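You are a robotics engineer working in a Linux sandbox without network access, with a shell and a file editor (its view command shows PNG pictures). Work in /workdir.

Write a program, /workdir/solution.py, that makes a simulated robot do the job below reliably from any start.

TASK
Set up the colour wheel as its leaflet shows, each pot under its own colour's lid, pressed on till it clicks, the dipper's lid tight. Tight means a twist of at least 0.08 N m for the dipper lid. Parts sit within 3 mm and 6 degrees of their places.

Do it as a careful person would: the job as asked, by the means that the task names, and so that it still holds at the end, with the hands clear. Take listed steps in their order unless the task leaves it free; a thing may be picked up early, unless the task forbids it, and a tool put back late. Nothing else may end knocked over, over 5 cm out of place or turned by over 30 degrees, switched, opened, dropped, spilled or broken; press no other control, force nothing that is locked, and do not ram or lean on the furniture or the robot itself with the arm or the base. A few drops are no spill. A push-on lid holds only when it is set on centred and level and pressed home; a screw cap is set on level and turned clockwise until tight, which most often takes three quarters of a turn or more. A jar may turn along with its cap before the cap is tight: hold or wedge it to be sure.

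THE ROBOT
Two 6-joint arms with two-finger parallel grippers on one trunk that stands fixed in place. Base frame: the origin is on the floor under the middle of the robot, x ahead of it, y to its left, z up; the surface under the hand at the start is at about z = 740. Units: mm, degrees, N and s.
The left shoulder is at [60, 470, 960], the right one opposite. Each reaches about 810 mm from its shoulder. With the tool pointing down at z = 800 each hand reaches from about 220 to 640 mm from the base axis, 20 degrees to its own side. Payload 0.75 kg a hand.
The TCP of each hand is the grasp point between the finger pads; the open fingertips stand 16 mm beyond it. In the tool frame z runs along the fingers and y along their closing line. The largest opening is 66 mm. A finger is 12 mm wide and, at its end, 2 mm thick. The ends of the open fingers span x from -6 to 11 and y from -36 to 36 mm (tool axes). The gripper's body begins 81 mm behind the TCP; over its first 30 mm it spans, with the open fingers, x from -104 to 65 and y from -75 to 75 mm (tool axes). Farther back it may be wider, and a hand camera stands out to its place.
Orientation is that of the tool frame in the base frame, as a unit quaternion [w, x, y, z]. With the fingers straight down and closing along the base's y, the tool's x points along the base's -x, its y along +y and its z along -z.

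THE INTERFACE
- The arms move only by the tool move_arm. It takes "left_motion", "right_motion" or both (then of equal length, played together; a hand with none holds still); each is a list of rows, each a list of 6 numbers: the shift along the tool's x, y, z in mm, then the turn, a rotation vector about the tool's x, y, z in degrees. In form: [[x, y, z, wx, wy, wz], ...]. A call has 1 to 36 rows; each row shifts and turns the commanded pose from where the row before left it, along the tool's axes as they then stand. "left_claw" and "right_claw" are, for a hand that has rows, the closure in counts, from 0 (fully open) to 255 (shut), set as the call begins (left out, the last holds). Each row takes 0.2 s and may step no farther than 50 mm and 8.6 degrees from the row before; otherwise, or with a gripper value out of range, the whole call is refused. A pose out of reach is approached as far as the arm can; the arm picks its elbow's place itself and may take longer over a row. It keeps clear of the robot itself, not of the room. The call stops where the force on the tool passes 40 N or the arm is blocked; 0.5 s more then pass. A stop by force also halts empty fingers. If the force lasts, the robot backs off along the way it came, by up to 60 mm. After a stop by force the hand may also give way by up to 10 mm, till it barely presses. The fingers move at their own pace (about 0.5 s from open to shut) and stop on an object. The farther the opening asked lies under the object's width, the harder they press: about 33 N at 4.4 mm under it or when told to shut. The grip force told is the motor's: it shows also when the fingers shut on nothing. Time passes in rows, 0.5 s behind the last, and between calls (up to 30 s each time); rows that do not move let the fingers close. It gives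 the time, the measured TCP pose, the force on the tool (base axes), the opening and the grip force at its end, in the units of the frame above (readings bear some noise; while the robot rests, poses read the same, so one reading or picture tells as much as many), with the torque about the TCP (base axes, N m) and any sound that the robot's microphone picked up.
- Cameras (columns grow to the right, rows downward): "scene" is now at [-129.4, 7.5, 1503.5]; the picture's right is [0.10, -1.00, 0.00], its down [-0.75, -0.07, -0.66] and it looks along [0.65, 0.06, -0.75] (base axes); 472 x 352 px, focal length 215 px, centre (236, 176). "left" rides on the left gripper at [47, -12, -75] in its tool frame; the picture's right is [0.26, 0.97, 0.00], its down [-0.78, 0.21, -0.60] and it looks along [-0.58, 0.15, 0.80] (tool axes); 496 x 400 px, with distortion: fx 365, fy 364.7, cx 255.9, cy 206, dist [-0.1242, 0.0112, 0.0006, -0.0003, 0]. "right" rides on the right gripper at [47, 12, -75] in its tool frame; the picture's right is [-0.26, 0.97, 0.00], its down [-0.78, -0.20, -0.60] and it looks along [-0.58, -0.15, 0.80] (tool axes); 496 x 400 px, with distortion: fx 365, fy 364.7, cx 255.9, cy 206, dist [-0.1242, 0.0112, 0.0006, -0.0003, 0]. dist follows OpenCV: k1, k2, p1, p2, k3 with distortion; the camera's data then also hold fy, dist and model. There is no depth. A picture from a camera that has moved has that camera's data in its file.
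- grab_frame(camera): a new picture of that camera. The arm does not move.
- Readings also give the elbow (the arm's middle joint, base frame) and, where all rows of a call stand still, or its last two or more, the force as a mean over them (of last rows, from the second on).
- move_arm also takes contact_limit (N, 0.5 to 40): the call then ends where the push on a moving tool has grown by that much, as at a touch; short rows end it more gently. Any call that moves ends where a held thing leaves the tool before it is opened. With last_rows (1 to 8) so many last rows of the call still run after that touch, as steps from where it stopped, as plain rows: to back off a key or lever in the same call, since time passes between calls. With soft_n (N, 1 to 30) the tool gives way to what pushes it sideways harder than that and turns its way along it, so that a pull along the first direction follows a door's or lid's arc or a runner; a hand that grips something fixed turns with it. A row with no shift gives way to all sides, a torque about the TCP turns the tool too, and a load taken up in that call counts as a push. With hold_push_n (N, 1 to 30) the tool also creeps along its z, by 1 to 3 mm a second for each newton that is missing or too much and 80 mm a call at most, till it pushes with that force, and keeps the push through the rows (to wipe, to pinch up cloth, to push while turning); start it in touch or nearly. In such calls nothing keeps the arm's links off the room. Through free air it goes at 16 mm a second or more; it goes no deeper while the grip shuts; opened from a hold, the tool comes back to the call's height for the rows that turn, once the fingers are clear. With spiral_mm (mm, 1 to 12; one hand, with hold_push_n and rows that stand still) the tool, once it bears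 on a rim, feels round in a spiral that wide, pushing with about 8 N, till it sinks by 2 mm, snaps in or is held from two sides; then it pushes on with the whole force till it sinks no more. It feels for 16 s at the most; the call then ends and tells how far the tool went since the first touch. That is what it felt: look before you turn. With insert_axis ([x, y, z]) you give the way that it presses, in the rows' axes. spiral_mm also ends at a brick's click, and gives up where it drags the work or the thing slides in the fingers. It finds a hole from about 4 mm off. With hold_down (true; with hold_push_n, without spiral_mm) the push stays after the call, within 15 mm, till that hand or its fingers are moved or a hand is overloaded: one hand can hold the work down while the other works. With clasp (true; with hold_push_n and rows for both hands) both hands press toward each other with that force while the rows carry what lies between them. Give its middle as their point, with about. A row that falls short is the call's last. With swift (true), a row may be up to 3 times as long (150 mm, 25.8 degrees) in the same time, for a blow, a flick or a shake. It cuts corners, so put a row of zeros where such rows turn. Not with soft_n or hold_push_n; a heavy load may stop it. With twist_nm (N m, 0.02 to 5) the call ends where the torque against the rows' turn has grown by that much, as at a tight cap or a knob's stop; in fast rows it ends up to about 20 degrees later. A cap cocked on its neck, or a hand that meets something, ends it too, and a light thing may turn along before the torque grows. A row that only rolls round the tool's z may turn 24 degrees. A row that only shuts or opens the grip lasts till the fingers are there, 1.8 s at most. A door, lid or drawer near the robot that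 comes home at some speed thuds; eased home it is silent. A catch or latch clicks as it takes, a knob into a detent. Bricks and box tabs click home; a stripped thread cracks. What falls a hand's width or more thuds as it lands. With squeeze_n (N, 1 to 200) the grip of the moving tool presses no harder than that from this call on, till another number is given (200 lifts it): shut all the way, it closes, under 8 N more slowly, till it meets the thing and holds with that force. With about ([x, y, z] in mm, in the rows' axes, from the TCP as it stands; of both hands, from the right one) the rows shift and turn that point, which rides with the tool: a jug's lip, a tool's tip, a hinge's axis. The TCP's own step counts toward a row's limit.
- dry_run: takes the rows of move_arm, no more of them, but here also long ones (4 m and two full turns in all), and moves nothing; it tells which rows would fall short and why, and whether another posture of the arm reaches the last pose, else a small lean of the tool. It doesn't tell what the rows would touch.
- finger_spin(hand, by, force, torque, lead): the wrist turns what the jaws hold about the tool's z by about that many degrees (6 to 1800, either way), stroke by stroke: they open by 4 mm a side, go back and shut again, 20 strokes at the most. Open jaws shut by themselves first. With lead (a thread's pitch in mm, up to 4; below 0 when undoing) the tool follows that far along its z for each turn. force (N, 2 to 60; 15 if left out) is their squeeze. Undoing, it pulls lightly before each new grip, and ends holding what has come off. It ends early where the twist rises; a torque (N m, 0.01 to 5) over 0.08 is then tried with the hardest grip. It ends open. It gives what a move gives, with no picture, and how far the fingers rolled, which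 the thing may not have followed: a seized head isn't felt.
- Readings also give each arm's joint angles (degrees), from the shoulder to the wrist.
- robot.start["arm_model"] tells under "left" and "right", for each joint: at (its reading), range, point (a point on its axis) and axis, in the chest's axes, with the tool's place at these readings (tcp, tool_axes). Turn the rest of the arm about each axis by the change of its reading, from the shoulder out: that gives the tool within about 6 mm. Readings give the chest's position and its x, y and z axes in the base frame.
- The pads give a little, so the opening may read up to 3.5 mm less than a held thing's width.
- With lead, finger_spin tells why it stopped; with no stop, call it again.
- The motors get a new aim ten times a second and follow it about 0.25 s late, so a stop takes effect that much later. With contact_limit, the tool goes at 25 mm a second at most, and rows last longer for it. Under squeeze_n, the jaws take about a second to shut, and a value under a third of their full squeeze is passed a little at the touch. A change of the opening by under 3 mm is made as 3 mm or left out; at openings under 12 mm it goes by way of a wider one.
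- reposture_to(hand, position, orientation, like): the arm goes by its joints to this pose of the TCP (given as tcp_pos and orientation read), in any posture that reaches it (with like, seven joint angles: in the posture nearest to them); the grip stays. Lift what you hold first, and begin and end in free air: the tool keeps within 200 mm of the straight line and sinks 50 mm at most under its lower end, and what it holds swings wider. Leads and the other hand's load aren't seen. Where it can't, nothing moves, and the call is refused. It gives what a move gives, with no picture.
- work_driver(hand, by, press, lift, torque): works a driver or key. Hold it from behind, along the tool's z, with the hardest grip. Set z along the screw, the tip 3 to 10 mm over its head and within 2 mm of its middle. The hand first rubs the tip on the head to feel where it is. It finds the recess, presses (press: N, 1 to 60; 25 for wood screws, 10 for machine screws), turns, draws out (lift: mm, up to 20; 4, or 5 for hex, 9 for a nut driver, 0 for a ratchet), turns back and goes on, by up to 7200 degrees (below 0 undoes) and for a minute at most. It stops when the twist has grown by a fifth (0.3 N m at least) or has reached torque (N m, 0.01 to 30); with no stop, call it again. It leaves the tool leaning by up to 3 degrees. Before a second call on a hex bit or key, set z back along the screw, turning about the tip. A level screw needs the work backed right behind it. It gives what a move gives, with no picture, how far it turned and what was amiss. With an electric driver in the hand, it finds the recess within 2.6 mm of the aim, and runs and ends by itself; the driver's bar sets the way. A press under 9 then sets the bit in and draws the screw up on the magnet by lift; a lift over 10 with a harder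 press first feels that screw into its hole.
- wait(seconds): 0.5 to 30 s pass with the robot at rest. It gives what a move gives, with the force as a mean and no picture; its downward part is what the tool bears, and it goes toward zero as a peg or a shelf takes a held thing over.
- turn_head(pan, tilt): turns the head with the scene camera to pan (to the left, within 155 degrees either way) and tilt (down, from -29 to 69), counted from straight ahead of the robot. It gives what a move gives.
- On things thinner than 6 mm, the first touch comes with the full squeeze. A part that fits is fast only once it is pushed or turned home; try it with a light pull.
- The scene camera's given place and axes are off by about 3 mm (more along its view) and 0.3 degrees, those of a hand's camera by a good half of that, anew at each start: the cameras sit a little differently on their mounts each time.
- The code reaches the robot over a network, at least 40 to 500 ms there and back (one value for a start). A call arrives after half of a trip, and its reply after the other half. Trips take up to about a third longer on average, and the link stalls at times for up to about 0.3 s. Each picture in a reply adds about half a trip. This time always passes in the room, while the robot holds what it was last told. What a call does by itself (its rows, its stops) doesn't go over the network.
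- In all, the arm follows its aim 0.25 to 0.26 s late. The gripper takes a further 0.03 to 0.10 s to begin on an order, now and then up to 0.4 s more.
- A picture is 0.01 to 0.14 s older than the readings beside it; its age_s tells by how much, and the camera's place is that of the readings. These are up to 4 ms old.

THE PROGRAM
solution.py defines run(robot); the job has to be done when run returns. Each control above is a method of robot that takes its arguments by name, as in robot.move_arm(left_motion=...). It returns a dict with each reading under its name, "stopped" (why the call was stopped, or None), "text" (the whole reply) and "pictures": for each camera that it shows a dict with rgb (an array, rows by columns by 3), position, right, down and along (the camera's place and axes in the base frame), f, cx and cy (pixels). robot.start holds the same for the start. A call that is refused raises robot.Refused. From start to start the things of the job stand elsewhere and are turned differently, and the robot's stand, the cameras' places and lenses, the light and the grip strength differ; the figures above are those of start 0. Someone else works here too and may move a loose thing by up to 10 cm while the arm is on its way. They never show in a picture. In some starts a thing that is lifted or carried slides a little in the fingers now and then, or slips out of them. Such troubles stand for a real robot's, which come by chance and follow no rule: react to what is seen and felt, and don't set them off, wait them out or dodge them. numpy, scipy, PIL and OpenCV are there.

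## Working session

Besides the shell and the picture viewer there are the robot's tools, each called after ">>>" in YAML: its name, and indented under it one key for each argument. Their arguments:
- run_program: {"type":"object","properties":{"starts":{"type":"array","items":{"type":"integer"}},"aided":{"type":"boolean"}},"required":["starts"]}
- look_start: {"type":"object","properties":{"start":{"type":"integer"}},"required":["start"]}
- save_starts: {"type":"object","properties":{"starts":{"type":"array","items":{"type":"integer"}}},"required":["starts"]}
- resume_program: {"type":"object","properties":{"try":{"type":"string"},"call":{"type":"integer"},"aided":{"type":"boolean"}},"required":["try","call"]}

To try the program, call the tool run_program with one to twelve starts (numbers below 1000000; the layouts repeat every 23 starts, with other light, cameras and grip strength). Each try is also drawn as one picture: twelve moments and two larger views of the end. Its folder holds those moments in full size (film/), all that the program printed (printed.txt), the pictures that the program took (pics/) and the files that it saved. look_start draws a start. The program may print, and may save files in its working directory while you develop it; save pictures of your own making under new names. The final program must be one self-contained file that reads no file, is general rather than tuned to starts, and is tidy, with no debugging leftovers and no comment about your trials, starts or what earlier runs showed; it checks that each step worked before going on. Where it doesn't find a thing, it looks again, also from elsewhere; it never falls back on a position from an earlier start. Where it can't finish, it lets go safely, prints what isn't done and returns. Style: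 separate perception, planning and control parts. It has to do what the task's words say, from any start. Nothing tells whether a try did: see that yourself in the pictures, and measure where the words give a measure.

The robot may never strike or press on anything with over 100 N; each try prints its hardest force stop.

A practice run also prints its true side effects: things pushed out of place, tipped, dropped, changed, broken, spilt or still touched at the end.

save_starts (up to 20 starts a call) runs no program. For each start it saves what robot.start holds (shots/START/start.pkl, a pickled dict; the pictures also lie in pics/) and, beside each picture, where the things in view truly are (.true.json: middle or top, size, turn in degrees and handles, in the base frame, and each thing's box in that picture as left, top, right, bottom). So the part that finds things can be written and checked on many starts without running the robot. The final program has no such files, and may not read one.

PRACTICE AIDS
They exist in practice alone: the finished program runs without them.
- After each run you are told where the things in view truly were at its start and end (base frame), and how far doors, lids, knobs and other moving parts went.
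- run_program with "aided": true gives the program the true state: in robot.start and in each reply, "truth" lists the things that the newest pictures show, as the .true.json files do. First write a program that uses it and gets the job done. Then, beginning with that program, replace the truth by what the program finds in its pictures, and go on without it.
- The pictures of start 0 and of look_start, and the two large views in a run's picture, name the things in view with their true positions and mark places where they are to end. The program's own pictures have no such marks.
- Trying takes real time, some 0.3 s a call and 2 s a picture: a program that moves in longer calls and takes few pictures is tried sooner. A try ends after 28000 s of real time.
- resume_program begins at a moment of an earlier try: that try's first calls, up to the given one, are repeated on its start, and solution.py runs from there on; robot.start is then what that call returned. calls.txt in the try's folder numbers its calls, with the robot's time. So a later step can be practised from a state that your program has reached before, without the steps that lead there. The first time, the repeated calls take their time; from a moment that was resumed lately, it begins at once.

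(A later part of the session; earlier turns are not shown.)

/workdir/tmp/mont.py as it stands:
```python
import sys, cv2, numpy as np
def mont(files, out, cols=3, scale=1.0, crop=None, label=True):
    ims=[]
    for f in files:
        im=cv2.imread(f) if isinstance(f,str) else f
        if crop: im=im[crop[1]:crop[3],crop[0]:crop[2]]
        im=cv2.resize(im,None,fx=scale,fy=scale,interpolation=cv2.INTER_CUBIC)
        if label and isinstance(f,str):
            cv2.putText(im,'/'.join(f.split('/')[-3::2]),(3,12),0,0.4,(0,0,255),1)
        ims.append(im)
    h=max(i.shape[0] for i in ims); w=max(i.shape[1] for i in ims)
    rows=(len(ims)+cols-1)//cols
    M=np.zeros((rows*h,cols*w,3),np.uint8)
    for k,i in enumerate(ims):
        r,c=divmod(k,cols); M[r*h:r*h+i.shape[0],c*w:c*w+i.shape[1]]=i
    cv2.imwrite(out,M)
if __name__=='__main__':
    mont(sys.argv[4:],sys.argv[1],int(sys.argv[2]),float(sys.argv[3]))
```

```bash
cd /workdir && cat src/d_plan.py src/e_arm.py
```

```text
# ======================================================================================
# Planning: what stands where, and where the hand fits
# ======================================================================================

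SAFE_Z = 824.0
STANDOFF = 50.0
HOVER = 43.0


@lru_cache(maxsize=None)
def hand_shape(opening):
    """Points over the hand in the tool frame, and the margin that each should keep."""
    z = np.array([16.5, 12, 6, 0, -8, -16, -26, -36, -48, -60, -70, -81.0])
    rear, front, thick = -1.7 + 0.36 * (z - 16.5), 8.2 - 0.2 * (z - 16.5), 2.4 - 0.43 * (z - 16.5)
    corners = [(rear, 0 * z), (front, 0 * z), (rear, thick), ((rear + front) / 2, thick), (front, thick)]
    fingers = [np.c_[x, side * (opening / 2 + out), z] for x, out in corners for side in (-1, 1)]
    x, y = (a.ravel() for a in np.meshgrid(np.linspace(-104, 65, 12), np.linspace(-75, 75, 11)))
    rim = (np.abs(y) == 75) | (x == -104) | (x == 65)
    body = [np.c_[x, y, np.full(len(x), -81.0)], np.c_[x, y, np.full(len(x), -111.0)][rim]]
    camera = [[x, y, -69.0] for x in (52.0, 66.0) for y in (-22.0, -8.0, 8.0, 22.0)]
    wrist = [ring(45.0, 8, z)[0] for z in (-160.0, -220.0)]
    points = np.vstack(fingers + body + [camera] + wrist)
    return points, 0.03 * (TIP[2] - points[:, 2])


def part_shape(kind):
    """Points on the edges of a part, in its own frame."""
    return np.vstack([ring(kind.radius, 16, z)[0] for z in (0.0, -kind.height)])


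def seat_of(part):
    """Pose of a part that sits in its place, in the wheel's frame; lids are just laid on."""
    if part.colour:
        height = POT.height + (LID_LAID if part.kind is LID else 0.0)
        return frame(np.eye(3), WELL_RING * well_direction(part.colour) + (height - WELL_DEPTH) * UP)
    height = DIPPER.height + (CAP_LAID if part.kind is CAP else 0.0)
    return frame(turn_z(np.pi / 6), (height - WELL_DEPTH) * UP)


def base_of(part):
    """The part that a lid closes; None for other parts."""
    return {LID: Part(POT, part.colour), CAP: THE_DIPPER}.get(part.kind)


class Table:
    """The mat, the wheel, the loose parts and the parts that sit in the wheel."""

    def __init__(self, mat, wheel):
        self.mat, self.wheel = mat, wheel
        self.loose = {}
        self.seated = {}

    def poses(self):
        return {**self.loose, **{part: self.wheel @ seat for part, seat in self.seated.items()}}

    def seat(self, part):
        """Where a part is to be laid; a lid goes where the part that it closes really sits."""
        seat = seat_of(part)
        if base_of(part) in self.seated:
            seat[:2, 3] = self.seated[base_of(part)][:2, 3]
        return self.wheel @ seat

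    def empty_wells(self):
        return [colour for colour in COLOURS if Part(POT, colour) not in self.seated]

    def on_mat(self, points):
        """Points in the mat's frame."""
        return apply(inverse(self.mat), points)

    def off_mat(self, points):
        """How far outside the mat's edge the points lie; negative over it."""
        return (np.abs(self.on_mat(points)[..., :2]) - MAT_HALF).max(-1)

    def off_wheel(self, points):
        return np.linalg.norm(points[..., :2] - self.wheel[:2, 3], axis=-1) - WHEEL_RADIUS

    def holds(self, points):
        """Whether the points lie over the part of the table that can be worked on."""
        local = self.on_mat(points)
        return (points[..., 0] > STAND_FRONT) & (local[..., 0] < MAT_HALF[0] + 10) & (np.abs(local[..., 1]) < 560)

    def floor(self, points, margin=0.0):
        """Height of what lies under the points, or within a margin of them."""
        return np.where(self.off_wheel(points) < margin, WHEEL_Z,
                        np.where(self.off_mat(points) < margin, MAT_Z, TABLE_Z))

    def room(self, points, margins=0.0, without=()):
        """Least distance from the points to a part, the robot's stand or the leaflet, which leans
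        back behind the mat; negative if they dig into what lies under them."""
        if (points[:, 2] + 2 - 2 * margins < self.floor(points)).any():
            return -1.0
        leaflet = MAT_HALF[0] + 15 + 0.3 * (points[:, 2] - TABLE_Z) - self.on_mat(points)[:, 0]
        stand = np.maximum(points[:, 0] - STAND_FRONT, points[:, 2] - STAND_TOP) - 2 * margins
        room = (np.minimum(leaflet, stand) - margins).min()
        middle = points.mean(0)
        for part, pose in self.poses().items():
            if part not in without and np.linalg.norm(pose[:2, 3] - middle[:2]) < 220:
                local = (points - pose[:3, 3]) @ pose[:3, :3]
                aside = np.hypot(local[:, 0], local[:, 1]) - part.kind.radius
                beyond = np.maximum(local[:, 2], -part.kind.height - local[:, 2])
                room = min(room, (np.hypot(np.maximum(aside, 0), np.maximum(beyond, 0)) - margins).min())
        return room

    def free_spots(self, part):
        """Poses in which a part could stand with room round it, those between the arms first."""
        others = np.array([pose[:2, 3] for other, pose in self.poses().items() if other != part] or [[0, 0]])
        spots = []
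        for x in -MAT_HALF[0] + np.array([-100.0, -50.0, 45.0, 100.0, 160.0]):
            for y in np.arange(-360.0, 361.0, 40.0):
                spot = apply(self.mat, [x, y, 0.0])
                spot[2] = self.floor(spot) + part.kind.height
                room = min(np.linalg.norm(others - spot[:2], axis=1).min() - 20, self.off_wheel(spot))
                if room > part.kind.radius + 20:
                    spots.append(frame(np.eye(3), spot))
        return sorted(spots, key=lambda spot: abs(spot[1, 3]) + 2 * abs(spot[0, 3] - 330))


def lift_needed(tool, load=None):
    """How far the tool has to rise till the hand and the points it carries clear every part."""
    points = hand_shape(FULL_OPENING)[0]
    points = points if load is None else np.vstack([points, load])
    return max(0.0, SAFE_Z - apply(tool, points)[:, 2].min())


def crossing(arm, goal, load=None):
    """Poses that lead from above the tool to above the goal, clear of all parts.  The tool goes
    straight; its attitude follows the joints, which keeps the wrist from stretching out."""
    def raised(tool):
        return shifted(tool, lift_needed(tool, load) * UP)

    start, goal = raised(arm.pose), raised(goal)
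    first, last = arm.chain.solve(start), arm.chain.solve(goal)
    way = goal[:3, 3] - start[:3, 3]
    count = int(max(np.linalg.norm(way) / 150, np.abs(last - first)[3:].max() / 0.5)) + 1
    return [raised(frame(arm.chain.pose(first + share * (last - first))[:3, :3], start[:3, 3] + share * way))
            for share in np.linspace(0, 1, count + 1)]


def parking(arm):
    return frame(attitude(0.0, 0.0), arm.chain.shoulder + [230.0, 0.0, -10.0])


def survey_spots(table, sweep):
    """Points to look at, row by row; each of three sweeps covers the gaps of those before it."""
    xs, ys = (((-225, -75, 75), range(340, -341, -170)), ((-225, -75, 75), range(-425, 426, 170)),
              ((-290, -150, 0), range(480, -481, -120)))[sweep]
    return [apply(table.mat, [x, y, 8.0]) for row, y in enumerate(ys) for x in xs[::-1 if row % 2 else 1]]


def viewpoint(arm, table, target, distance, yaw=0.0, pitch=0.0, roll=0.0, high=0.15):
    """A tool pose, clear of everything, from which the hand's camera sees the target `high` of
    its focal length above the picture's middle.  None if the arm has no such pose."""
    spot = apply(arm.mount, distance * unit(np.array([0.0, -high, 1.0])))
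    points, margins = hand_shape(FULL_OPENING)
    for extra in rad(np.arange(0, 75, 3)):
        rotation = attitude(heading(target - arm.chain.shoulder) + yaw, pitch + extra) @ turn_z(roll)
        tool = frame(rotation, target - rotation @ spot)
        tool = shifted(tool, lift_needed(tool) * UP)
        if arm.reaches(tool, rad(22)) and table.room(apply(tool, points), margins) > 10:
            return tool
    return None


# ======================================================================================
# Planning: grasps and ways to the wheel
# ======================================================================================

SPINS = rad(np.arange(0, 360, 10))
LEANS = rad([-46, -38, -25, -12, 0, 8, 16, 22, 27, 31, 35, 40, 45, 50, 55])
SEATING_LEANS = np.flatnonzero((LEANS > rad(-15)) & (LEANS < rad(42)))
RESTING_COST = 4.0
MOST_DROP = 6.0
STROKE = rad(90)

Move = namedtuple("Move", "cost arm grasp goal")
NO_MOVE = Move(np.inf, None, None, None)


def grasp_on(kind, spin, lean):
    """Pose of the tool in a part's frame."""
    rotation = attitude(spin, lean)
    return frame(rotation, -kind.depth * UP - rotation @ (TIP + [4 * np.sin(lean), 0.0, -kind.inset]))


def strain(arm, tool):
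    """How awkward a pose is for the arm's joints; inf if it is out of reach."""
    if not arm.reaches(tool):
        return np.inf
    _, lean, bend, twist, wrist, roll = np.degrees(arm.chain.solve(tool))
    pitch = np.degrees(np.arccos(min(1.0, -tool[2, 2])))
    return ((max(0.0, lean - 76) / 2) ** 2 + (max(0.0, 45 - bend) / 16) ** 2 + (max(0.0, 30 - wrist) / 10) ** 2
            + (max(0.0, pitch - 15) / 18) ** 2 + (twist / 60) ** 2 + (roll / 120) ** 2)


def room_round(table, part, tool):
    """The room that the open hand has round a part, in this pose and on its way in."""
    points, margins = hand_shape(part.kind.opening)
    points = np.vstack([apply(backed(tool, distance), points) for distance in (0.0, 15.0)])
    return table.room(points, np.r_[margins, margins], (part, base_of(part)))


def effort(arm, table, part, tool):
    """How awkward it is to have the open hand round a part in this pose; inf if it can't be."""
    cost = strain(arm, tool)
    if not np.isfinite(cost) or not arm.reaches(backed(tool, STANDOFF)):
        return np.inf
    room = room_round(table, part, tool)
    return cost + (max(0.0, 8 - room) / 2.5) ** 2 if room > 1.0 else np.inf


def efforts(arm, table, part, pose, leans):
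    """The effort of the better grasps on a part that stands so, by lean and spin.  The jaws
    close level, so a tilted part leaves only two spins."""
    costs = np.full((len(LEANS), len(SPINS)), np.inf)
    spins = range(0, len(SPINS), len(SPINS) // 2 if tilt_of(pose) > rad(8) else 1)
    for i in leans:
        tools = {j: pose @ grasp_on(part.kind, SPINS[j], LEANS[i]) for j in spins}
        for least, j in sorted((strain(arm, tool), j) for j, tool in tools.items()):
            if least < costs[i].min() + (3.0 if part.kind is DIPPER else 0.0):
                costs[i, j] = effort(arm, table, part, tools[j])
    return costs


def best_move(arm, part, taking, giving, goal):
    """Pairs the efforts of taking a part and of giving it up.  A round part may be given up at
    any spin; the dipper's foot fits only every sixth of a turn."""
    period = len(SPINS) // 6 if part.kind is DIPPER else 1
    giving = giving.reshape(len(LEANS), -1, period).min(1)
    costs = taking + np.tile(giving, len(SPINS) // period) + (np.minimum(LEANS, 0)[:, None] / 0.6) ** 2
    i, j = np.unravel_index(costs.argmin(), costs.shape)
    return Move(costs[i, j], arm, grasp_on(part.kind, SPINS[j], LEANS[i]), goal)


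def usable(costs):
    return np.flatnonzero(np.isfinite(costs).any(1))


def cheapest(moves):
    return min([NO_MOVE, *moves], key=lambda move: move.cost)


def plan_move(arms, table, part, direct=True):
    """The next move of a loose part: to its seat (goal None) or, where no hand can well take it
    there, to a spot from which one can.  Its cost is that of the whole way; inf if there is none."""
    seat = shifted(table.seat(part), (0.0 if base_of(part) else MOST_DROP) * UP)
    taking = {arm: efforts(arm, table, part, table.loose[part], range(len(LEANS))) for arm in arms}
    seating = {arm: efforts(arm, table, part, seat, SEATING_LEANS) for arm in arms}
    best = cheapest(best_move(arm, part, taking[arm], seating[arm], None) for arm in arms if direct)
    least = RESTING_COST + min(c.min() for c in taking.values()) + min(c.min() for c in seating.values())
    for count, spot in enumerate(table.free_spots(part) if np.isfinite(least) else ()):
        if best.cost < least + 1.0 + count / 4:
            break
        resting = {arm: efforts(arm, table, part, spot, np.union1d(usable(taking[arm]), usable(seating[arm])))
                   for arm in arms}
        first = cheapest(best_move(arm, part, taking[arm], resting[arm], spot) for arm in arms)
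        second = cheapest(best_move(arm, part, resting[arm], seating[arm], None) for arm in arms)
        best = cheapest([best, first._replace(cost=first.cost + second.cost + RESTING_COST)])
    if tilt_of(table.loose[part]) > rad(60) and min(c.min() for c in taking.values()) > 8.0:
        shift = plan_lying_move(arms, table, part)
        return shift if np.isfinite(shift.cost) else best
    return best


def plan_lying_move(arms, table, part):
    """A move that lays a lying part down again where a hand can slant onto its top to stand it up."""
    def slanting(pose):
        return min(efforts(arm, table, part, pose, [1]).min() for arm in arms)

    goals = [stance(spot[:3, 3] + (part.kind.radius - part.kind.height) * UP, -direction(yaw))
             for spot in table.free_spots(part) for yaw in rad([-60, -30, 0, 30, 60])]
    goals = sorted(((slanting(goal), k, goal) for k, goal in enumerate(goals)))[:12]
    grasps = [grasp_on(part.kind, spin, rad(lean)) for spin in (0.0, np.pi) for lean in (-90, -75, -60, 75, 90, 105)]
    return cheapest(Move(later + effort(arm, table, part, table.loose[part] @ grasp)
                         + effort(arm, table, part, goal @ grasp), arm, grasp, goal)
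                    for later, _, goal in goals for arm in arms for grasp in grasps)


def shut_in(arms, table, part):
    """Whether a part that can be taken now will be hard to take once those before it are seated."""
    def ease(state):
        return min(efforts(arm, state, part, table.loose[part], range(len(LEANS))).min() for arm in arms)

    later = Table(table.mat, table.wheel)
    later.seated = {other: seat_of(other) for other in STEPS[:STEPS.index(part)]}
    later.loose = {other: pose for other, pose in table.loose.items() if other not in later.seated}
    return table.off_wheel(table.loose[part][:3, 3]) < 150 and ease(later) > ease(table) + 3.0


def blocker_of(arms, table, part):
    """A loose neighbour that keeps the hands from a part and can itself be moved; None if none."""
    def distance(other):
        return np.linalg.norm(table.loose[other][:3, 3] - table.loose[part][:3, 3])

    for other in sorted(table.loose, key=distance)[1:4]:
        cleared = copy.copy(table)
        cleared.loose = {key: pose for key, pose in table.loose.items() if key != other}
        if plan_move(arms, cleared, part).arm and plan_move(arms, table, other, direct=False).arm:
            return other
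    return None


def plan_release(arm, table, part, held, goal, drops=(0.0,)):
    """The tool's pose for letting go of a part at a goal, or one of `drops` above it; None if there
    is none.  `held` is the part's pose in the tool's frame."""
    spins = SPINS[::len(SPINS) // (2 if tilt_of(goal) > rad(60) else 6 if part.kind is DIPPER else len(SPINS))]
    options = [(drop / 3, shifted(goal, drop * UP) @ frame(turn_z(spin), 0.0) @ inverse(held))
               for drop in drops for spin in spins]
    costs = [extra + effort(arm, table, part, tool) for extra, tool in options]
    return options[int(np.argmin(costs))][1] if np.isfinite(min(costs)) else None


def hovering(tool):
    """A pose above a place of release, from which the camera sees past the load onto its seat."""
    return shifted(tool, HOVER * UP - tool[:3, :3] @ [17.0, 0.0, 40.0] * [1, 1, 0])


def plan_strokes(arms, table, cap):
    """The arm, and the tool's poses along a clockwise stroke, for screwing a cap that stands so."""
    strokes = []
    for arm in arms:
        spins = heading(cap[:3, 3] - arm.chain.shoulder) + np.linspace(STROKE / 2, -STROKE / 2, 19)
        for lean in LEANS[LEANS > 0]:
            tools = [frame(np.eye(3), cap[:3, 3]) @ grasp_on(CAP, spin, lean) for spin in spins]
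            strokes.append((max(effort(arm, table, THE_CAP, tool) for tool in tools[::6]), arm, tools))
    cost, arm, tools = min(strokes, key=lambda stroke: stroke[0])
    return (arm, tools) if np.isfinite(cost) else (None, None)


# ======================================================================================
# Control: one arm
# ======================================================================================

SAG = rad([0.0, 0.5, 0.0, 0.0, 0.0, 0.0])
SPARE = rad([5.0, 0.7, 5.0, 5.0, 5.0, 5.0])
STIFFNESS = 1000 * np.array([60.0, 240.0, 250.0, 25.0, 110.0, 10.0])
MOST_ERROR = np.r_[[4.0] * 3, [rad(0.8)] * 3]


def read_pose(reply, hand):
    w, x, y, z = reply[hand + "_orientation"]
    return frame(Rotation.from_quat([x, y, z, w]).as_matrix(), reply[hand + "_tcp_pos"])


def claw_for(opening):
    return int(np.clip(round(np.interp(opening, (0, 14, 56.2, FULL_OPENING), (255, 200, 40, 0))), 0, 255))


class Arm:
    """Moves an arm to true poses.  Its joints stick and lag, so the aim of each is led past
    its goal by an amount that is learnt on the way."""

    def __init__(self, robot, hand):
        self.robot, self.hand = robot, hand
        self.side = 1 if hand == "left" else -1
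        self._read_model(robot.start)
        self.chain = self.read_chain
        picture = robot.start["pictures"][hand]
        self.mount = inverse(read_pose(robot.start, hand)) @ camera_pose(picture)
        self.heard = ""
        self._take(robot.start)
        self.command = self.read_chain.pose(self.angles)
        self.bias = np.zeros(6)
        self.play = rad([0.28, 0.75, 0.35, 0.15, 0.2, 0.28])

    def _read_model(self, start):
        model = start["arm_model"][self.hand]
        chest = frame(np.array(start.get("chest axes", np.eye(3)), float).T, start.get("chest position", (0, 0, 960)))
        self.joints = [j for j, (low, high) in enumerate(model["range"]) if high > low]
        points = apply(chest, model["point"])[self.joints]
        tool = chest @ frame(nearest_rotation(np.array(model["tool_axes"]).T), model["tcp"])
        corners = np.array([points[1], points[2], points[4], tool[:3, 3]])
        self.read_chain = Chain(points[1], np.linalg.norm(np.diff(corners, axis=0), axis=1))
        angles = self.read_chain.solve(tool)
        axes = np.array(model["axis"])[self.joints] @ chest[:3, :3].T
        self.senses = np.sign((self.read_chain.links(angles)[0] * axes).sum(1))
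        self.origins = angles - self.senses * rad(model["at"])[self.joints]
        self.limits = np.sort(self.origins[:, None] + self.senses[:, None] * rad(model["range"])[self.joints], 1)

    def _take(self, reply):
        """Takes over a reply's readings; the tool's pose refines the coarse joint angles."""
        self.reply = reply
        self.heard += str(reply.get("heard", ""))
        self.opening = reply[self.hand + "_gripper_width"]
        angles = self.origins + self.senses * rad(reply[self.hand + "_joint angles"])[self.joints]
        weights = np.r_[[1 / 0.12] * 3, [1 / rad(0.05)] * 3]
        slopes = self.read_chain.jacobian(angles) * weights[:, None]
        error = step_between(self.read_chain.pose(angles), read_pose(reply, self.hand)) * weights
        self.angles = angles + np.linalg.solve(slopes.T @ slopes + np.eye(6) / rad(0.04) ** 2, slopes.T @ error)

    @property
    def pose(self):
        return self.chain.pose(self.angles)

    def reaches(self, pose, bend=rad(16)):
        """Whether the arm reaches a pose with its elbow and wrist bent and no joint at its end."""
        angles = self.chain.solve(pose)
        return bool(angles[2] > bend and angles[4] > rad(9) and abs(angles[3]) < rad(130)
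                    and (angles > self.limits[:, 0] + SPARE).all() and (angles < self.limits[:, 1] - SPARE).all())

    def picture(self):
        return self.robot.grab_frame(camera=self.hand)["pictures"][self.hand]

    def view(self, picture=None):
        """A new view from the hand's camera, with the fingers marked as covering it."""
        view = View(picture or self.picture(), self.pose @ self.mount)
        view.hide_fingers(self.pose, self.opening)
        return view

    def send(self, commands, rest=0, opening=None, **options):
        """Plays a list of commanded poses, one row each, then rests for some rows."""
        poses = [self.command]
        for goal in commands:
            start, step = poses[-1], step_between(poses[-1], goal)
            count = int(max(np.linalg.norm(step[:3]) / 48, np.linalg.norm(step[3:]) / rad(8.3))) + 1
            poses += [nudged(start, step * (k + 1) / count) for k in range(count)]
        poses += [poses[-1]] * rest
        if opening is not None:
            options[self.hand + "_claw"] = claw_for(opening)
        for first in range(0, len(poses) - 1, 36):
            part = poses[first:first + 37]
            steps = [inverse(a) @ b for a, b in zip(part, part[1:])]
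            rows = [np.r_[s[:3, 3], np.degrees(turn_of(s[:3, :3]))].round(4).tolist() for s in steps]
            self._take(self.robot.move_arm(**{self.hand + "_motion": rows}, **options))
            if self.reply["stopped"]:
                self.command = self.read_chain.pose(self.angles)
                return False
            self.command = part[-1]
        return True

    def command_for(self, angles, way):
        """The command that brings the joints to these angles, each coming that way (-1, 0, 1)."""
        return nudged(self.read_chain.pose(angles + way * self.play - SAG), self.bias)

    def levers(self, angles, point):
        """How a point of the tool moves with each joint."""
        slopes = self.chain.jacobian(angles)
        return slopes[:3] + np.cross(slopes[3:].T, self.chain.pose(angles)[:3, :3] @ point).T

    def pushing(self, angles, point, force, way=np.zeros(6)):
        """The command with which a point of the tool, held up at these angles, pushes down with
        a force.  The shoulder is on its way down; the other joints come the given way."""
        give = self.levers(angles, point).T @ (-force * UP) / STIFFNESS
        return self.command_for(angles + give, np.where(np.arange(6) == 1, 1.0, way))

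    def grip(self, opening, squeeze=200.0):
        self.send([], rest=4, opening=opening, squeeze_n=squeeze)

    def lead(self, path):
        """Commands that draw the sticking joints along a list of joint angles, and the way in
        which each joint goes last."""
        commands, at, way = [], self.angles, np.zeros(6)
        for angles in path:
            moves = np.abs(angles - at) > rad(0.03)
            way = np.where(moves, np.sign(angles - at), way)
            at = np.where(moves, angles, at)
            commands.append(self.command_for(at, way))
        return commands, way

    def trace(self, goals, speed):
        """Joint angles, a row apart, along straight lines through the goals at `speed` mm/s."""
        path, start = [], self.pose
        for goal in goals:
            step = step_between(start, goal)
            length = max(np.linalg.norm(step[:3]), 250 * np.linalg.norm(step[3:]))
            count = int(length / (0.2 * speed)) + 1
            shares = np.arange(1, count + 1) / count
            if goal is goals[-1] and length / count > 5:
                shares = np.r_[shares[:-1], 1 - np.array([0.45, 0.15, 0.0]) / count]
            path += [self.chain.solve(nudged(start, step * share)) for share in shares]
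            start = goal
        return path

    def follow(self, path, learn=True, **options):
        commands, way = self.lead(path)
        done = self.send(commands, **options)
        if done and learn:
            error = step_between(self.pose, self.chain.pose(path[-1]))
            self.bias = self.bias + 0.3 * np.clip(error, -MOST_ERROR, MOST_ERROR)
            levers = self.chain.jacobian(self.angles)[:3, :2]
            self.play[:2] += 0.15 * way[:2] * np.clip(error[:3] @ levers / (levers ** 2).sum(0), -0.006, 0.006)
        return done

    def move(self, *goals, speed=150.0, **options):
        """Moves through the goals in free air."""
        return self.follow(self.trace(goals, speed), **options)

    def settle(self, goal, point=np.zeros(3), level=0.7, height=1.5, tries=6):
        """Homes in on a goal till a point of the tool is within the bounds.  Gives what is left."""
        for attempt in range(tries + 1):
            error = apply(goal, point) - apply(self.pose, point)
            if attempt == tries or (np.hypot(*error[:2]) < level and abs(error[2]) < height):
                return error
            levers = self.levers(self.angles, point)
            joints = [0, 1, 4]
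            change = np.zeros(6)
            change[joints] = np.linalg.solve(levers[:, joints], error)
            if np.abs(step_between(self.chain.pose(self.angles + change), goal)[3:]).max() < rad(1.0):
                self.follow([self.angles + change])
            else:
                self.move(goal, speed=40.0)
```

```bash
cd /workdir && cat src/f_job.py src/g_work.py
```

```text
# ======================================================================================
# The job: finding its bearings
# ======================================================================================

# Views of the wheel for calibration: distance, and the tool's yaw, pitch and roll in degrees.
CALIBRATION_VIEWS = ((300, 0, -10, 0), (240, 35, 5, 0), (330, 30, 0, 35), (220, 0, 12, -30), (250, -35, 5, 0),
                     (330, -30, 0, -35), (210, 0, 12, 30), (250, 0, 22, 0), (185, 0, 5, 0))
HEAD_POSES = ((0, 50), (0, 38), (25, 50), (-25, 50), (0, 62))


class Stuck(Exception):
    """The job can't go on."""


class Scout:
    """Moves the hands' cameras over the table and keeps the table's model up to date."""

    def __init__(self, robot):
        self.robot = robot
        self.arms = [Arm(robot, hand) for hand in HANDS]
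        self.out = set(self.arms)
        self.table = None

    def travel(self, arm, goal, opening=FULL_OPENING, load=None):
        """Takes the tool up, across and down to the goal.  False if the arm was stopped."""
        for other in self.out - {arm}:
            self.park(other)
        self.out.add(arm)
        up, *across = crossing(arm, goal, load)
        return ((up[2, 3] < arm.pose[2, 3] + 3 or arm.move(up, speed=110.0))
                and arm.move(*across, speed=220.0 if load is None else 170.0, opening=opening)
                and (across[-1][2, 3] < goal[2, 3] + 1 or arm.move(goal, speed=110.0)))

    def park(self, arm):
        up, *across = crossing(arm, parking(arm))
        arm.move(up, speed=110.0)
        arm.move(*across, speed=220.0, opening=FULL_OPENING)
        self.out.discard(arm)

    def find_table(self):
        """Finds the wheel and the mat with the head's camera."""
        for arm in self.arms:
            self.park(arm)
        for pan, tilt in HEAD_POSES:
            self.robot.turn_head(pan=pan, tilt=tilt)
            picture = self.robot.grab_frame(camera="scene")["pictures"]["scene"]
            view = View(picture, camera_pose(picture))
            wheel, contrast = search_wheel(view, frame(np.eye(3), [520.0, 0.0, WHEEL_Z]), 330)
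            if contrast > 0.45:
                self.table = Table(search_mat(view, wheel[:3, 3]), wheel)
                return
        raise Stuck("the colour wheel was not found")

    def calibrate(self, arm):
        """Fits the arm's errors to views of the wheel, starting afresh if the wheel is moved.
        Gives what the fit was made from."""
        table, model = self.table, None
        for distance, *turns in CALIBRATION_VIEWS * 4:
            goal = viewpoint(arm, table, table.wheel[:3, 3], distance, *rad(turns))
            if goal is None or not self.travel(arm, goal):
                continue
            picture = arm.picture()
            if model is None:
                start = self.robot.start
                arm.mount = locate_camera([(start["pictures"][arm.hand], start[arm.hand + "_gripper_width"]),
                                           (picture, arm.opening)], arm.mount)
                model = ArmModel(arm.read_chain, arm.mount, [])
            view = arm.view(picture)
            seen = sight_bare_wheel(view, table.wheel, oriented=bool(model.sightings))
            if seen is None:
                continue
            if np.linalg.norm(seen[:3, 3] - table.wheel[:3, 3]) > 35:
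                model.sightings.clear()
            model.sightings.append((arm.angles, inverse(view.pose) @ seen))
            [truth], wheel, misfit = fit_arms([model], levelled(seen, WHEEL_Z))
            if misfit > 1.5:
                del model.sightings[:-1]
                table.wheel = levelled(seen, WHEEL_Z)
                continue
            (arm.chain, arm.mount), table.wheel = truth, wheel
            if len(model.sightings) == len(CALIBRATION_VIEWS):
                return model
        raise Stuck(f"the {arm.hand} hand's camera gave no steady view of the wheel")

    def calibrate_both(self):
        """Calibrates each arm, makes sure that both saw the wheel in one place, and fits them together."""
        models, wheels = {}, {}
        for arm in self.arms:
            models[arm], wheels[arm] = self.calibrate(arm), self.table.wheel
        for arm in self.arms * 3:
            moved = inverse(wheels[arm]) @ self.find_wheel(arm)
            if np.linalg.norm(moved[:3, 3]) < 3:
                break
            wheels[arm] = self.table.wheel
            models[arm].sightings[:] = [(angles, seen @ moved) for angles, seen in models[arm].sightings]
        truths, self.table.wheel, _ = fit_arms(list(models.values()), levelled(self.table.wheel, WHEEL_Z))
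        for arm, truth in zip(models, truths):
            arm.chain, arm.mount = truth

    def find_wheel(self, arm):
        """Looks for the wheel from above, and all round its last place if it isn't there."""
        table = self.table
        for offset in ((0, 0), (0, 90), (0, -90), (90, 0), (-90, 0)):
            goal = viewpoint(arm, table, table.wheel[:3, 3] + [*offset, 0], 300, pitch=rad(-15), high=0.1)
            if goal is not None and self.travel(arm, goal):
                view = arm.view()
                guess, _ = search_wheel(view, table.wheel, 140, table.empty_wells())
                if self.update_wheel(view, guess, (10, 6, 3, 2)):
                    return table.wheel
        raise Stuck("the colour wheel was lost")

    def update_wheel(self, view, guess, spans=(6, 3, 2)):
        """Fits the wheel near a guess, leaving out what parts cover.  False if it isn't there."""
        table = self.table
        view = view.without([apply(guess @ seat, part_shape(part.kind)) for part, seat in table.seated.items()]
                            + [apply(pose, part_shape(part.kind)) for part, pose in table.loose.items()])
        outline = wheel_outline(table.empty_wells(), THE_DIPPER not in table.seated)
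        fit = fit_outline([view], guess, outline, spans, doubt_of(6, 1.0, 0.3, 4), levelled(guess, WHEEL_Z))
        if fit.matched < 35 or fit.share < 0.55:
            return False
        table.wheel = fit.pose
        return True

    def look_down(self, point):
        """A view from high above a point, by the nearer hand that can give one; None if none can."""
        for arm in sorted(self.arms, key=lambda arm: -arm.side * point[1] - 40 * (arm in self.out)):
            goal = viewpoint(arm, self.table, point, 290, pitch=rad(-21), high=0.2)
            if goal is not None and self.travel(arm, goal):
                return arm.view()
        return None

    def survey(self):
        """Looks over the whole table: first for the mat's edges, then for all parts."""
        table = self.table
        views = [view for view in map(self.look_down, survey_spots(table, 0)) if view]
        table.mat = fit_outline(views, table.mat, mat_outline(), (24, 12, 6, 3), doubt_of(8, 0.1, 0.02, 1.5), slack=1.5).pose
        table.loose = agree([sighting for view in views for sighting in sight_parts(view, table)])
        missing = [part for part in STEPS if part not in table.loose]
        if missing:
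            self.search(missing, survey_spots(table, 1) + survey_spots(table, 2))

    def search(self, wanted, spots):
        """Looks at one spot after another till the wanted parts are found, and takes note of others
        that have moved."""
        table, sightings = self.table, []
        known = {part: pose for part, pose in table.loose.items() if part not in wanted}
        for view in filter(None, map(self.look_down, spots)):
            sightings += [sighting for sighting in sight_parts(view, table) if not mistaken(sighting, known)]
            found = agree(sightings)
            table.loose.update({part: pose for part, pose in found.items() if part not in table.loose
                                or np.linalg.norm(pose[:3, 3] - table.loose[part][:3, 3]) > 10})
            for part in wanted:
                if part in table.loose and (pose := recognise(view, part, table.loose[part])) is not None:
                    table.loose[part] = found[part] = pose
            if all(part in found for part in wanted):
                return
        raise Stuck(", ".join(f"the {part}" for part in wanted if part not in found) + " could not be found")

    def locate(self, part):
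        """Makes sure where a loose part is, looking ever farther round its last place."""
        place = self.table.loose[part][:3, 3]
        spots = [spot for round_ in range(3) for spot in survey_spots(self.table, round_)]
        self.search([part], [place, *(place + ring(70.0, 4)[0]), *sorted(spots, key=lambda spot: np.linalg.norm(spot - place))])

    def locate_foot(self):
        """Finds out how the dipper's six-sided foot is turned."""
        table, sights = self.table, []
        pose = table.loose[THE_DIPPER]
        arm = max(self.arms, key=lambda arm: arm.side * pose[1, 3])
        for yaw in rad([-40, 0, 40]):
            goal = viewpoint(arm, table, pose[:3, 3] - 35 * UP, 185, yaw, rad(-10), high=0.0)
            if goal is not None and self.travel(arm, goal):
                view = arm.view()
                if (seen := recognise(view, THE_DIPPER, pose)) is not None:
                    sights.append((view, seen))
        if len(sights) < 2 or np.ptp([seen[:3, 3] for _, seen in sights], axis=0).max() > 5:
            return False
        table.loose[THE_DIPPER] = frame(turn_z(orient_dipper(sights)), sights[-1][1][:3, 3])
        return True


# ======================================================================================
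# The job: setting up the wheel
# ======================================================================================

ATTEMPTS = 8
HELD_DOUBT = doubt_of(3, 3, 4, 0.01)
PRESS_FORCES = (10.0, 17.0, 24.0, 30.0)
SCREW_PUSH, SCREW_SQUEEZE, SCREW_TWIST = 5.0, 22.0, 0.2


class Job(Scout):
    """Carries the parts to the wheel in the leaflet's order and fastens them."""

    def __init__(self, robot):
        super().__init__(robot)
        self.done = []
        self.load = None

    def perform(self):
        self.find_table()
        self.calibrate_both()
        self.survey()
        for part in STEPS:
            if shut_in(self.arms, self.table, part):
                self.carry(part, direct=False)
        for part in STEPS:
            self.install(part)

    def install(self, part):
        for _ in range(ATTEMPTS):
            arm = self.carry(part)
            if arm and self.inspect(arm, part) and self.fasten(arm, part):
                self.done.append(part)
                return
        raise Stuck(f"the {part} would not go into its place")

    def carry(self, part, direct=True):
        """Makes one move with a loose part.  Gives the arm if that has left it in its seat."""
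        table = self.table
        self.locate(part)
        if part == THE_DIPPER and not self.locate_foot():
            return None
        move = plan_move(self.arms, table, part, direct)
        if move.arm is None:
            if direct:
                self.make_room(part)
            return None
        held = self.pick(move.arm, part, move.grasp)
        if held is None:
            return None
        if move.goal is None:
            return move.arm if self.seat(move.arm, part, held) else None
        self.set_down(move.arm, part, held, move.goal)
        return None

    def make_room(self, part):
        other = blocker_of(self.arms, self.table, part)
        if other is None:
            raise Stuck(f"no hand can take the {part} to its place")
        self.carry(other, direct=False)

    def pick(self, arm, part, grasp):
        """Takes hold of a loose part.  Gives its pose in the tool's frame, or None."""
        table, kind = self.table, part.kind
        if not self.travel(arm, backed(table.loose[part] @ grasp, STANDOFF), kind.opening):
            return None
        pose = recognise(arm.view(), part, table.loose[part])
        if pose is None:
            return None
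        table.loose[part], tool = pose, pose @ grasp
        if not arm.move(backed(tool, 15), tool, speed=60.0):
            return None
        arm.settle(tool, TIP, level=1.2, tries=3)
        arm.grip(0.0)
        if abs(arm.opening - kind.width) > 3:
            self.let_go(arm, part)
            return None
        arm.heard = ""
        held = inverse(arm.pose) @ table.loose.pop(part)
        held[1, 3] = 0.0
        return held

    def let_go(self, arm, part):
        arm.grip(part.kind.opening)
        arm.move(backed(arm.pose, STANDOFF), speed=70.0)

    def hover(self, arm, part, held, tool):
        """Brings a held part above its place of release.  Gives a view from there and the part's
        pose in the tool's frame, which is None if it has slipped out."""
        load = apply(held, part_shape(part.kind))
        for _ in range(3):
            if self.travel(arm, hovering(tool), None, load) or abs(arm.opening - part.kind.width) > 4:
                break
        if abs(arm.opening - part.kind.width) > 4:
            self.table.loose[part] = levelled(arm.pose @ held, MAT_Z + part.kind.height)
            return None, None
        view = arm.view()
        seen = recognise(view, part, arm.pose @ held, HELD_DOUBT)
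        return view, held if seen is None else inverse(arm.pose) @ seen

    def lower(self, arm, part, held, tool, entry):
        """Lowers a held part straight down, aiming anew `entry` mm above the end.  Gives how far
        short of the end it stays."""
        above = shifted(tool, entry * UP)
        arm.move(shifted(tool, (HOVER - 5) * UP), above, speed=60.0)
        arm.settle(above, apply(held, -part.kind.height * UP))
        arm.move(tool, speed=20.0, learn=False)
        return arm.pose[2, 3] - tool[2, 3]

    def set_down(self, arm, part, held, goal):
        """Stands a held part on a free spot."""
        table = self.table
        tool = self.release_on(arm, part, held, goal)
        _, held = self.hover(arm, part, held, tool)
        if held is not None:
            self.lower(arm, part, held, self.release_on(arm, part, held, goal), 8.0)
            table.loose[part] = frame(goal[:3, :3], (arm.pose @ held)[:3, 3] * [1, 1, 0] + goal[2, 3] * UP)
            self.let_go(arm, part)

    def release_on(self, arm, part, held, goal):
        tool = plan_release(arm, self.table, part, held, goal, (0.5, 3.0))
        if tool is None:
            raise Stuck(f"there is no place to put the {part} down")
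        return tool

    def seat(self, arm, part, held):
        """Lays a held part into its seat and lets go of it.  False if it has ended elsewhere."""
        table, base = self.table, base_of(part)
        depth = part.kind.height - {LID: LID_LAID, CAP: CAP_LAID}[part.kind] if base else WELL_DEPTH
        drops = (-1.0,) if base else (1.0, 3.5, MOST_DROP)
        tool = plan_release(arm, table, part, held, table.seat(part), drops)
        for _ in range(4):
            if tool is None:
                break
            view, held = self.hover(arm, part, held, tool)
            if held is None:
                return False
            if not self.check_seat(view.without([apply(arm.pose @ held, part_shape(part.kind))]), base):
                self.set_down(arm, part, held, table.free_spots(part)[0])
                self.find_wheel(arm)
                return False
            seat = table.seat(part)
            tool = plan_release(arm, table, part, held, seat, drops)
            if tool is None:
                break
            drop = (tool @ held)[2, 3] - seat[2, 3]
            short = self.lower(arm, part, held, tool, depth - drop + 2.5)
            if short > 0.6 * (depth - drop):
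                short = self.wiggle(arm, part, held, tool)
            if short < 0.6 * (depth - drop) or part.kind is CAP:
                table.seated[part] = inverse(table.wheel) @ seat
                self.let_go(arm, part)
                return True
        self.set_down(arm, part, held, table.free_spots(part)[0])
        return False

    def check_seat(self, view, base):
        """Brings the wheel, and the part that a lid is to close, up to date from a close view."""
        table = self.table
        found = self.update_wheel(view, table.wheel, (12, 6, 3, 2))
        if base and (seen := recognise(view, base, table.wheel @ table.seated[base], doubt_of(3, 0.5, 1.5, 0.01))) is not None:
            table.seated[base] = inverse(table.wheel) @ seen
            return True
        return found

    def wiggle(self, arm, part, held, tool):
        """Feels for the way in with a part that has landed on an edge.  Gives how far short it stays."""
        middle = apply(tool, held[:3, 3])
        if part.kind is DIPPER:
            poses = [shifted(nudged(shifted(tool, -tool[:3, 3]), np.r_[0, 0, 0, 0, 0, spin]),
                             middle + turn_z(spin) @ (tool[:3, 3] - middle)) for spin in rad([8, -8, 15, -15, 0])]
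        else:
            poses = [shifted(tool, offset) for offset in np.vstack([ring(2.0, 6)[0], ring(2.0, 6)[0][:1], np.zeros(3)])]
        start = arm.pose[2, 3]
        for pose in poses:
            arm.follow([arm.chain.solve(pose)], learn=False)
            if arm.pose[2, 3] < start - 3:
                break
        arm.follow([arm.chain.solve(tool)], learn=False)
        return arm.pose[2, 3] - tool[2, 3]

    def inspect(self, arm, part):
        """Whether a part that has just been let go sits well in its seat; if not, it counts as loose."""
        table, view = self.table, arm.view()
        self.update_wheel(view, table.wheel)
        seat = table.seat(part)
        pose = recognise(view, part, seat, doubt_of(3, 3, 4, 0.01))
        if pose is not None:
            off = pose[:3, 3] - seat[:3, 3]
            if np.hypot(*off[:2]) < 2.8 and abs(off[2]) < 3 and tilt_of(pose) < rad(5):
                table.seated[part] = inverse(table.wheel) @ recognise(view, part, seat, doubt_of(3, 0.5, 1.5, 0.01))
                return True
        self.unseat(part, seat if pose is None else pose)
        return False

    def unseat(self, part, pose):
        del self.table.seated[part]
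        self.table.loose[part] = pose

    def fasten(self, arm, part):
        fast = self.press(arm, part) if part.kind is LID else self.screw() if part.kind is CAP else True
        if not fast:
            self.unseat(part, self.table.wheel @ self.table.seated[part])
        return fast

    def press(self, arm, part):
        """Presses on a lid's middle with the shut fingers' lower corner till it snaps."""
        top, rotation = (self.table.wheel @ self.table.seated[part])[:3, 3], arm.pose[:3, :3]
        corner = TIP + np.clip(-25 * rotation[2, 0], -5, 5) * np.array([1.0, 0.0, 0.0])
        tool = frame(rotation, top - rotation @ corner)
        if "snap" not in arm.heard:
            arm.grip(0.0)
            arm.move(shifted(tool, 12 * UP), shifted(tool, 3 * UP), speed=50.0)
            arm.settle(shifted(tool, 3 * UP), corner)
            arm.move(shifted(tool, -2 * UP), speed=15.0, learn=False)
            angles = arm.angles
            for force in PRESS_FORCES:
                if not arm.send([arm.pushing(angles, corner, force - less) for less in (4, 2, 0)]) or "snap" in arm.heard:
                    break
            arm.move(shifted(arm.pose, 12 * UP), backed(tool, STANDOFF - 8), speed=60.0, learn=False)
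        return "snap" in arm.heard

    def screw(self):
        """Turns the dipper's lid clockwise, stroke by stroke, till it resists and sits low and level."""
        table = self.table
        for _ in range(5):
            cap = table.wheel @ table.seated[THE_CAP]
            arm, tools = plan_strokes(self.arms, table, cap)
            if arm is None or not self.travel(arm, backed(tools[0], STANDOFF)):
                return False
            arm.move(backed(tools[0], 15), speed=60.0)
            tight = any(self.stroke(arm, [shifted(tool, -0.7 * count * UP) for tool in tools]) for count in range(3))
            arm.move(backed(arm.pose, STANDOFF), speed=70.0)
            view = arm.view()
            self.update_wheel(view, table.wheel)
            cap = recognise(view, THE_CAP, cap, doubt_of(2, 3, 3, 0.01))
            if cap is None or tilt_of(cap) > rad(5):
                return False
            table.seated[THE_CAP] = inverse(table.wheel) @ cap
            if tight and table.seated[THE_CAP][2, 3] < DIPPER.height - WELL_DEPTH + CAP_HOME + 1.8:
                return True
        return False

    def stroke(self, arm, tools):
        """Goes back round the lid with open jaws, grips it and turns it.  True if it resists."""
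        nearest = int(np.argmin([np.linalg.norm(step_between(arm.pose, tool)[3:]) for tool in tools]))
        arm.move(*tools[nearest::-3], tools[0], speed=150.0)
        arm.settle(tools[0], TIP, level=1.2, height=1.0, tries=3)
        arm.grip(0.0, SCREW_SQUEEZE)
        path = [arm.chain.solve(tool) for tool in tools]
        commands = [arm.pushing(angles, TIP, SCREW_PUSH, np.sign(angles - before) * [1, 0, 0, 1, 0, 1])
                    for before, angles in zip(path, path[1:])]
        tight = not arm.send(commands, twist_nm=SCREW_TWIST) and abs(arm.opening - CAP.width) < 3
        arm.send([arm.command_for(arm.angles, 0.0)])
        arm.grip(FULL_OPENING)
        return tight

    def finish(self):
        for arm in self.arms:
            self.park(arm)


def run(robot):
    job = Job(robot)
    try:
        job.perform()
    except (Stuck, robot.Refused) as trouble:
        print(f"Stopped: {trouble}.")
        print("Not done:", ", ".join(str(part) for part in STEPS if part not in job.done))
    job.finish()
```

```bash
cd /workdir && cat dev/hook.py dev/rec.py tmp/v.py
```

```text
import sys, time, pickle, functools, traceback
sys.path.insert(0, '/workdir/dev')
from rec import Rec
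np.set_printoptions(precision=1, suppress=True, linewidth=200)
TAG = ['']
ROBOT = [None]
TRACE = open('trace.txt', 'w', buffering=1)
DEPTH = [0]
def log(*a): print('%4d' % ROBOT[0].n, ' ' * DEPTH[0], *a, file=TRACE)
_view = Arm.view
def _logged_view(self, picture=None):
    v = _view(self, picture)
    self.robot.note(TAG[0] or sys._getframe(1).f_code.co_name, hand=self.hand, camera=v.pose, tool=self.pose, opening=self.opening)
    return v
Arm.view = _logged_view

def part_named(name):
    if name == 'water dipper': return THE_DIPPER
    if name == 'dipper lid': return THE_CAP
    w = name.split()
    if name.endswith('paint pot'): return Part(POT, w[0])
    if name.endswith('pot lid'): return Part(LID, w[0])

def true_pose(e):
    p = part_named(e['name']); t = rad(e['tilt']); ax = np.array([-np.sin(t), 0, np.cos(t)])
    c = np.array(e['centre'], float)
    if t < 0.05: return frame(turn_z(rad(e['yaw'])), [c[0], c[1], e['foot_top_z'][0] + p.kind.height])
    return stance(c + ax * p.kind.height / 2, ax)

def show(x):
    if isinstance(x, Arm): return x.hand[0].upper()
    if isinstance(x, Part): return str(x)
    if isinstance(x, Move): return 'Move(%.1f %s lean %s goal %s)' % (x.cost, show(x.arm), x.arm and round(np.degrees(np.arccos(-x.grasp[2, 2])) * np.sign(x.grasp[2, 0] * -1)), show(x.goal))
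    if isinstance(x, np.ndarray) and x.shape == (4, 4): return '%s<%.1f@%.0f' % (x[:3, 3], np.degrees(tilt_of(x)), np.degrees(heading(x[:3, 2])))
    if isinstance(x, (float, np.floating)): return '%.2f' % x
    if isinstance(x, tuple): return '(' + ' '.join(show(y) for y in x) + ')'
    if isinstance(x, (View, Table, list, Scout)): return ''
    return str(x)

def truth_of(part):
    return [(e['centre'], e['tilt'], e['yaw']) for e in ROBOT[0].truth or [] if part_named(e['name']) == part]

def traced(f, enter=True):
    @functools.wraps(f)
    def g(*a, **k):
        head = f.__name__ + ' ' + ' '.join(filter(None, (show(x) for x in a)))
        if enter: log('>', head); DEPTH[0] += 1
        try: r = f(*a, **k)
        finally: DEPTH[0] -= enter
        log('<', f.__name__ if enter else head, '=', show(r), *(truth_of(a[1]) if f.__name__ == 'recognise' else ()))
        return r
    return g

for name in ('install', 'carry', 'make_room', 'seat', 'set_down', 'screw', 'press', 'survey', 'calibrate_both', 'drag_wheel', 'review', 'turn_over'):
    if hasattr(Job, name): setattr(Job, name, traced(getattr(Job, name)))
for name in ('pick', 'hover', 'lower', 'wiggle', 'inspect', 'stroke', 'find_wheel', 'locate', 'locate_foot', 'check_seat'):
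    if hasattr(Job, name): setattr(Job, name, traced(getattr(Job, name), False))
recognise, orient_dipper = traced(recognise, False), traced(orient_dipper, False)
Arm.settle = traced(Arm.settle, False)
_plan_move = plan_move
def plan_move(arms, table, part, direct=True):
    m = _plan_move(arms, table, part, direct); log('plan', str(part), show(table.loose[part]), show(m)); return m
_take = Arm._take
def _logged_take(self, reply):
    _take(self, reply)
    if reply.get('stopped') or reply.get('heard'): log('!!', self.hand, reply.get('stopped'), reply.get('heard'), self.pose[:3, 3], reply[self.hand + '_force'], reply[self.hand + '_moment'], self.opening)
Arm._take = _logged_take
_update = Scout.update_wheel
def _logged_update(self, view, guess, *a):
    old = self.table.wheel; ok = _update(self, view, guess, *a)
    log('wheel', ok, step_between(old, self.table.wheel)[:3], '%.1f' % np.degrees(step_between(old, self.table.wheel)[5])); return ok
Scout.update_wheel = _logged_update

def snapshot(job):
    state = {k: v for k, v in job.__dict__.items() if k not in ('robot', 'arms', 'out', 'table')}
    arms = [{k: (v.__dict__ if isinstance(v, Chain) else v) for k, v in a.__dict__.items() if k not in ('robot', 'reply')} for a in job.arms]
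    t = job.table
    return dict(arms=arms, out=[a.hand for a in job.out], done=[STEPS.index(p) for p in job.done], mat=t.mat, wheel=t.wheel,
                loose={STEPS.index(p): v for p, v in t.loose.items()}, seated={STEPS.index(p): v for p, v in t.seated.items()})
_carry = Job.carry
def _saved_carry(self, part, *a, **k):
    self.robot.note('state', part=STEPS.index(part), state=snapshot(self)); return _carry(self, part, *a, **k)
Job.carry = _saved_carry

_run = run
def run(robot):
    ROBOT[0] = robot = Rec(robot)
    t0 = time.process_time()
    try: _run(robot)
    except Exception: log(traceback.format_exc()); print(traceback.format_exc()[-600:])
    print('calls', robot.n, 'cpu %.0f' % (time.process_time() - t0))
import pickle, cv2, numpy as np, sys, time
class Rec:
    """Records every call and reply to log.pkl (stream of pickles)."""
    def __init__(s,robot):
        s._r=robot; s.start=robot.start; s.Refused=robot.Refused; s.f=open('log.pkl','wb'); s.n=0; s.truth=robot.start.get('truth')
        s.dump(dict(call='start',reply=s.pack(robot.start)))
    def pack(s,r):
        r=dict(r); r['pictures']={k:{**p,'rgb':cv2.imencode('.png',np.asarray(p['rgb']))[1]} for k,p in (r.get('pictures') or {}).items()}; return r
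    def dump(s,e): pickle.dump(e,s.f); s.f.flush()
    def note(s,tag,**k): s.dump(dict(call='note',tag=tag,n=s.n,**k))
    def __getattr__(s,name):
        def f(**k):
            r=getattr(s._r,name)(**k); s.n+=1; s.truth=r.get('truth',s.truth); s.dump(dict(call=name,args=k,reply=s.pack(r),n=s.n)); return r
        return f
def load(path):
    out=[]
    with open(path+'/log.pkl','rb') as f:
        while True:
            try: out.append(pickle.load(f))
            except EOFError: return out
def pic(e,h=None):
    P=e['reply']['pictures']; p=P[h] if h else next(iter(P.values())); return {**p,'rgb':cv2.imdecode(p['rgb'],1)}
import sys; sys.path.insert(0,'dev'); sys.path.insert(0,'tmp')
from lib import *
from rec import load,pic
from mont import mont
np.set_printoptions(precision=2,suppress=True,linewidth=220)
def shots(run):
    L=load(run); out=[]
    for p,e in zip(L,L[1:]):
        if e['call']=='note' and 'camera' in e and p['call']=='grab_frame':
            v=View(pic(p),e['camera']); v.tag=e['tag']; v.n=e['n']; v.note=e; v.truth=p['reply'].get('truth')
            if 'tool' in e: v.hide_fingers(e['tool'],e['opening']); v.tool=e['tool']
            out.append(v)
    return out
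def crop(v,centre,half=70,scale=3,lines=(),label=None):
    c=np.round(v.project(np.array(centre,float)[None])[0]).astype(int)
    im=cv2.copyMakeBorder(v.image[...,::-1].astype(np.uint8),500,500,500,500,0)
    c=np.clip(c,-300,700)
    im=im[500+c[1]-half:500+c[1]+half,500+c[0]-half:500+c[0]+half]
    im=cv2.resize(im,None,fx=scale,fy=scale,interpolation=cv2.INTER_CUBIC)
    for pts in lines:
        for p in (v.project(pts)-c+half+0.5)*scale-0.5: cv2.circle(im,tuple(np.round(p*16).astype(int)),10,(0,0,255),-1,cv2.LINE_AA,4)
    if label: cv2.putText(im,label,(3,14),0,0.5,(0,0,255),1)
    return im
def part_named(name):
    if name=='water dipper': return THE_DIPPER
    if name=='dipper lid': return THE_CAP
    w=name.split()
    if name.endswith('paint pot'): return Part(POT,w[0])
    if name.endswith('pot lid'): return Part(LID,w[0])
def true_pose(e):
    p=part_named(e['name']); t=rad(e['tilt']); ax=np.array([-np.sin(t),0,np.cos(t)])
    c=np.array(e['centre'],float)
    if t<0.05: return frame(turn_z(rad(e['yaw'])),[c[0],c[1],e['foot_top_z'][0]+p.kind.height])
    return stance(c+ax*p.kind.height/2,ax)
def layout(s):
    import json
    T={}
    for c in ('scene','left','right'):
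        for e in json.load(open('shots/%d/pics/000_%s.true.json'%(s,c)))['things']: T[e['name']]=e
    w=T['colour wheel disc']
    t=Table(frame(np.eye(3),[550,w['centre'][1],752]),frame(turn_z(rad(w['yaw'])),[*w['centre'][:2],769]))
    for n,e in T.items():
        if part_named(n): t.loose[part_named(n)]=true_pose(e)
    return t
def data(s):
    import pickle
    D=pickle.load(open('tmp/data%d.pkl'%s,'rb')); out=[]
    for d in D['V']:
        v=View({**d['png'],'rgb':cv2.imdecode(d['png']['rgb'],1)},d['camera']); v.hide_fingers(d['tool'],d['opening'])
        v.tag,v.n,v.truth,v.tool,v.hand=d['tag'],d['n'],d['truth'],d['tool'],d['hand']; out.append(v)
    T=[e for v in out for e in v.truth if 'disc' in e['name']][0]
    return out,Table(frame(np.eye(3),[D['wheel'][0,3]+550-T['centre'][0],D['wheel'][1,3],752]),D['wheel']),D
DS=(100,101,103,105,112,113,114,92,99,109)
def truths(v):
    return {part_named(e['name']):true_pose(e) for e in v.truth if part_named(e['name'])}
def offset(V,t):
    T=[e for v in V if v.tag=='survey' for e in v.truth if 'disc' in e['name']][0]
    return np.r_[t.wheel[:2,3]-T['centre'][:2],0]
def hsv(c):
    return cv2.cvtColor(np.asarray(c,np.float32).reshape(1,-1,3),cv2.COLOR_RGB2HSV)[0]
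```

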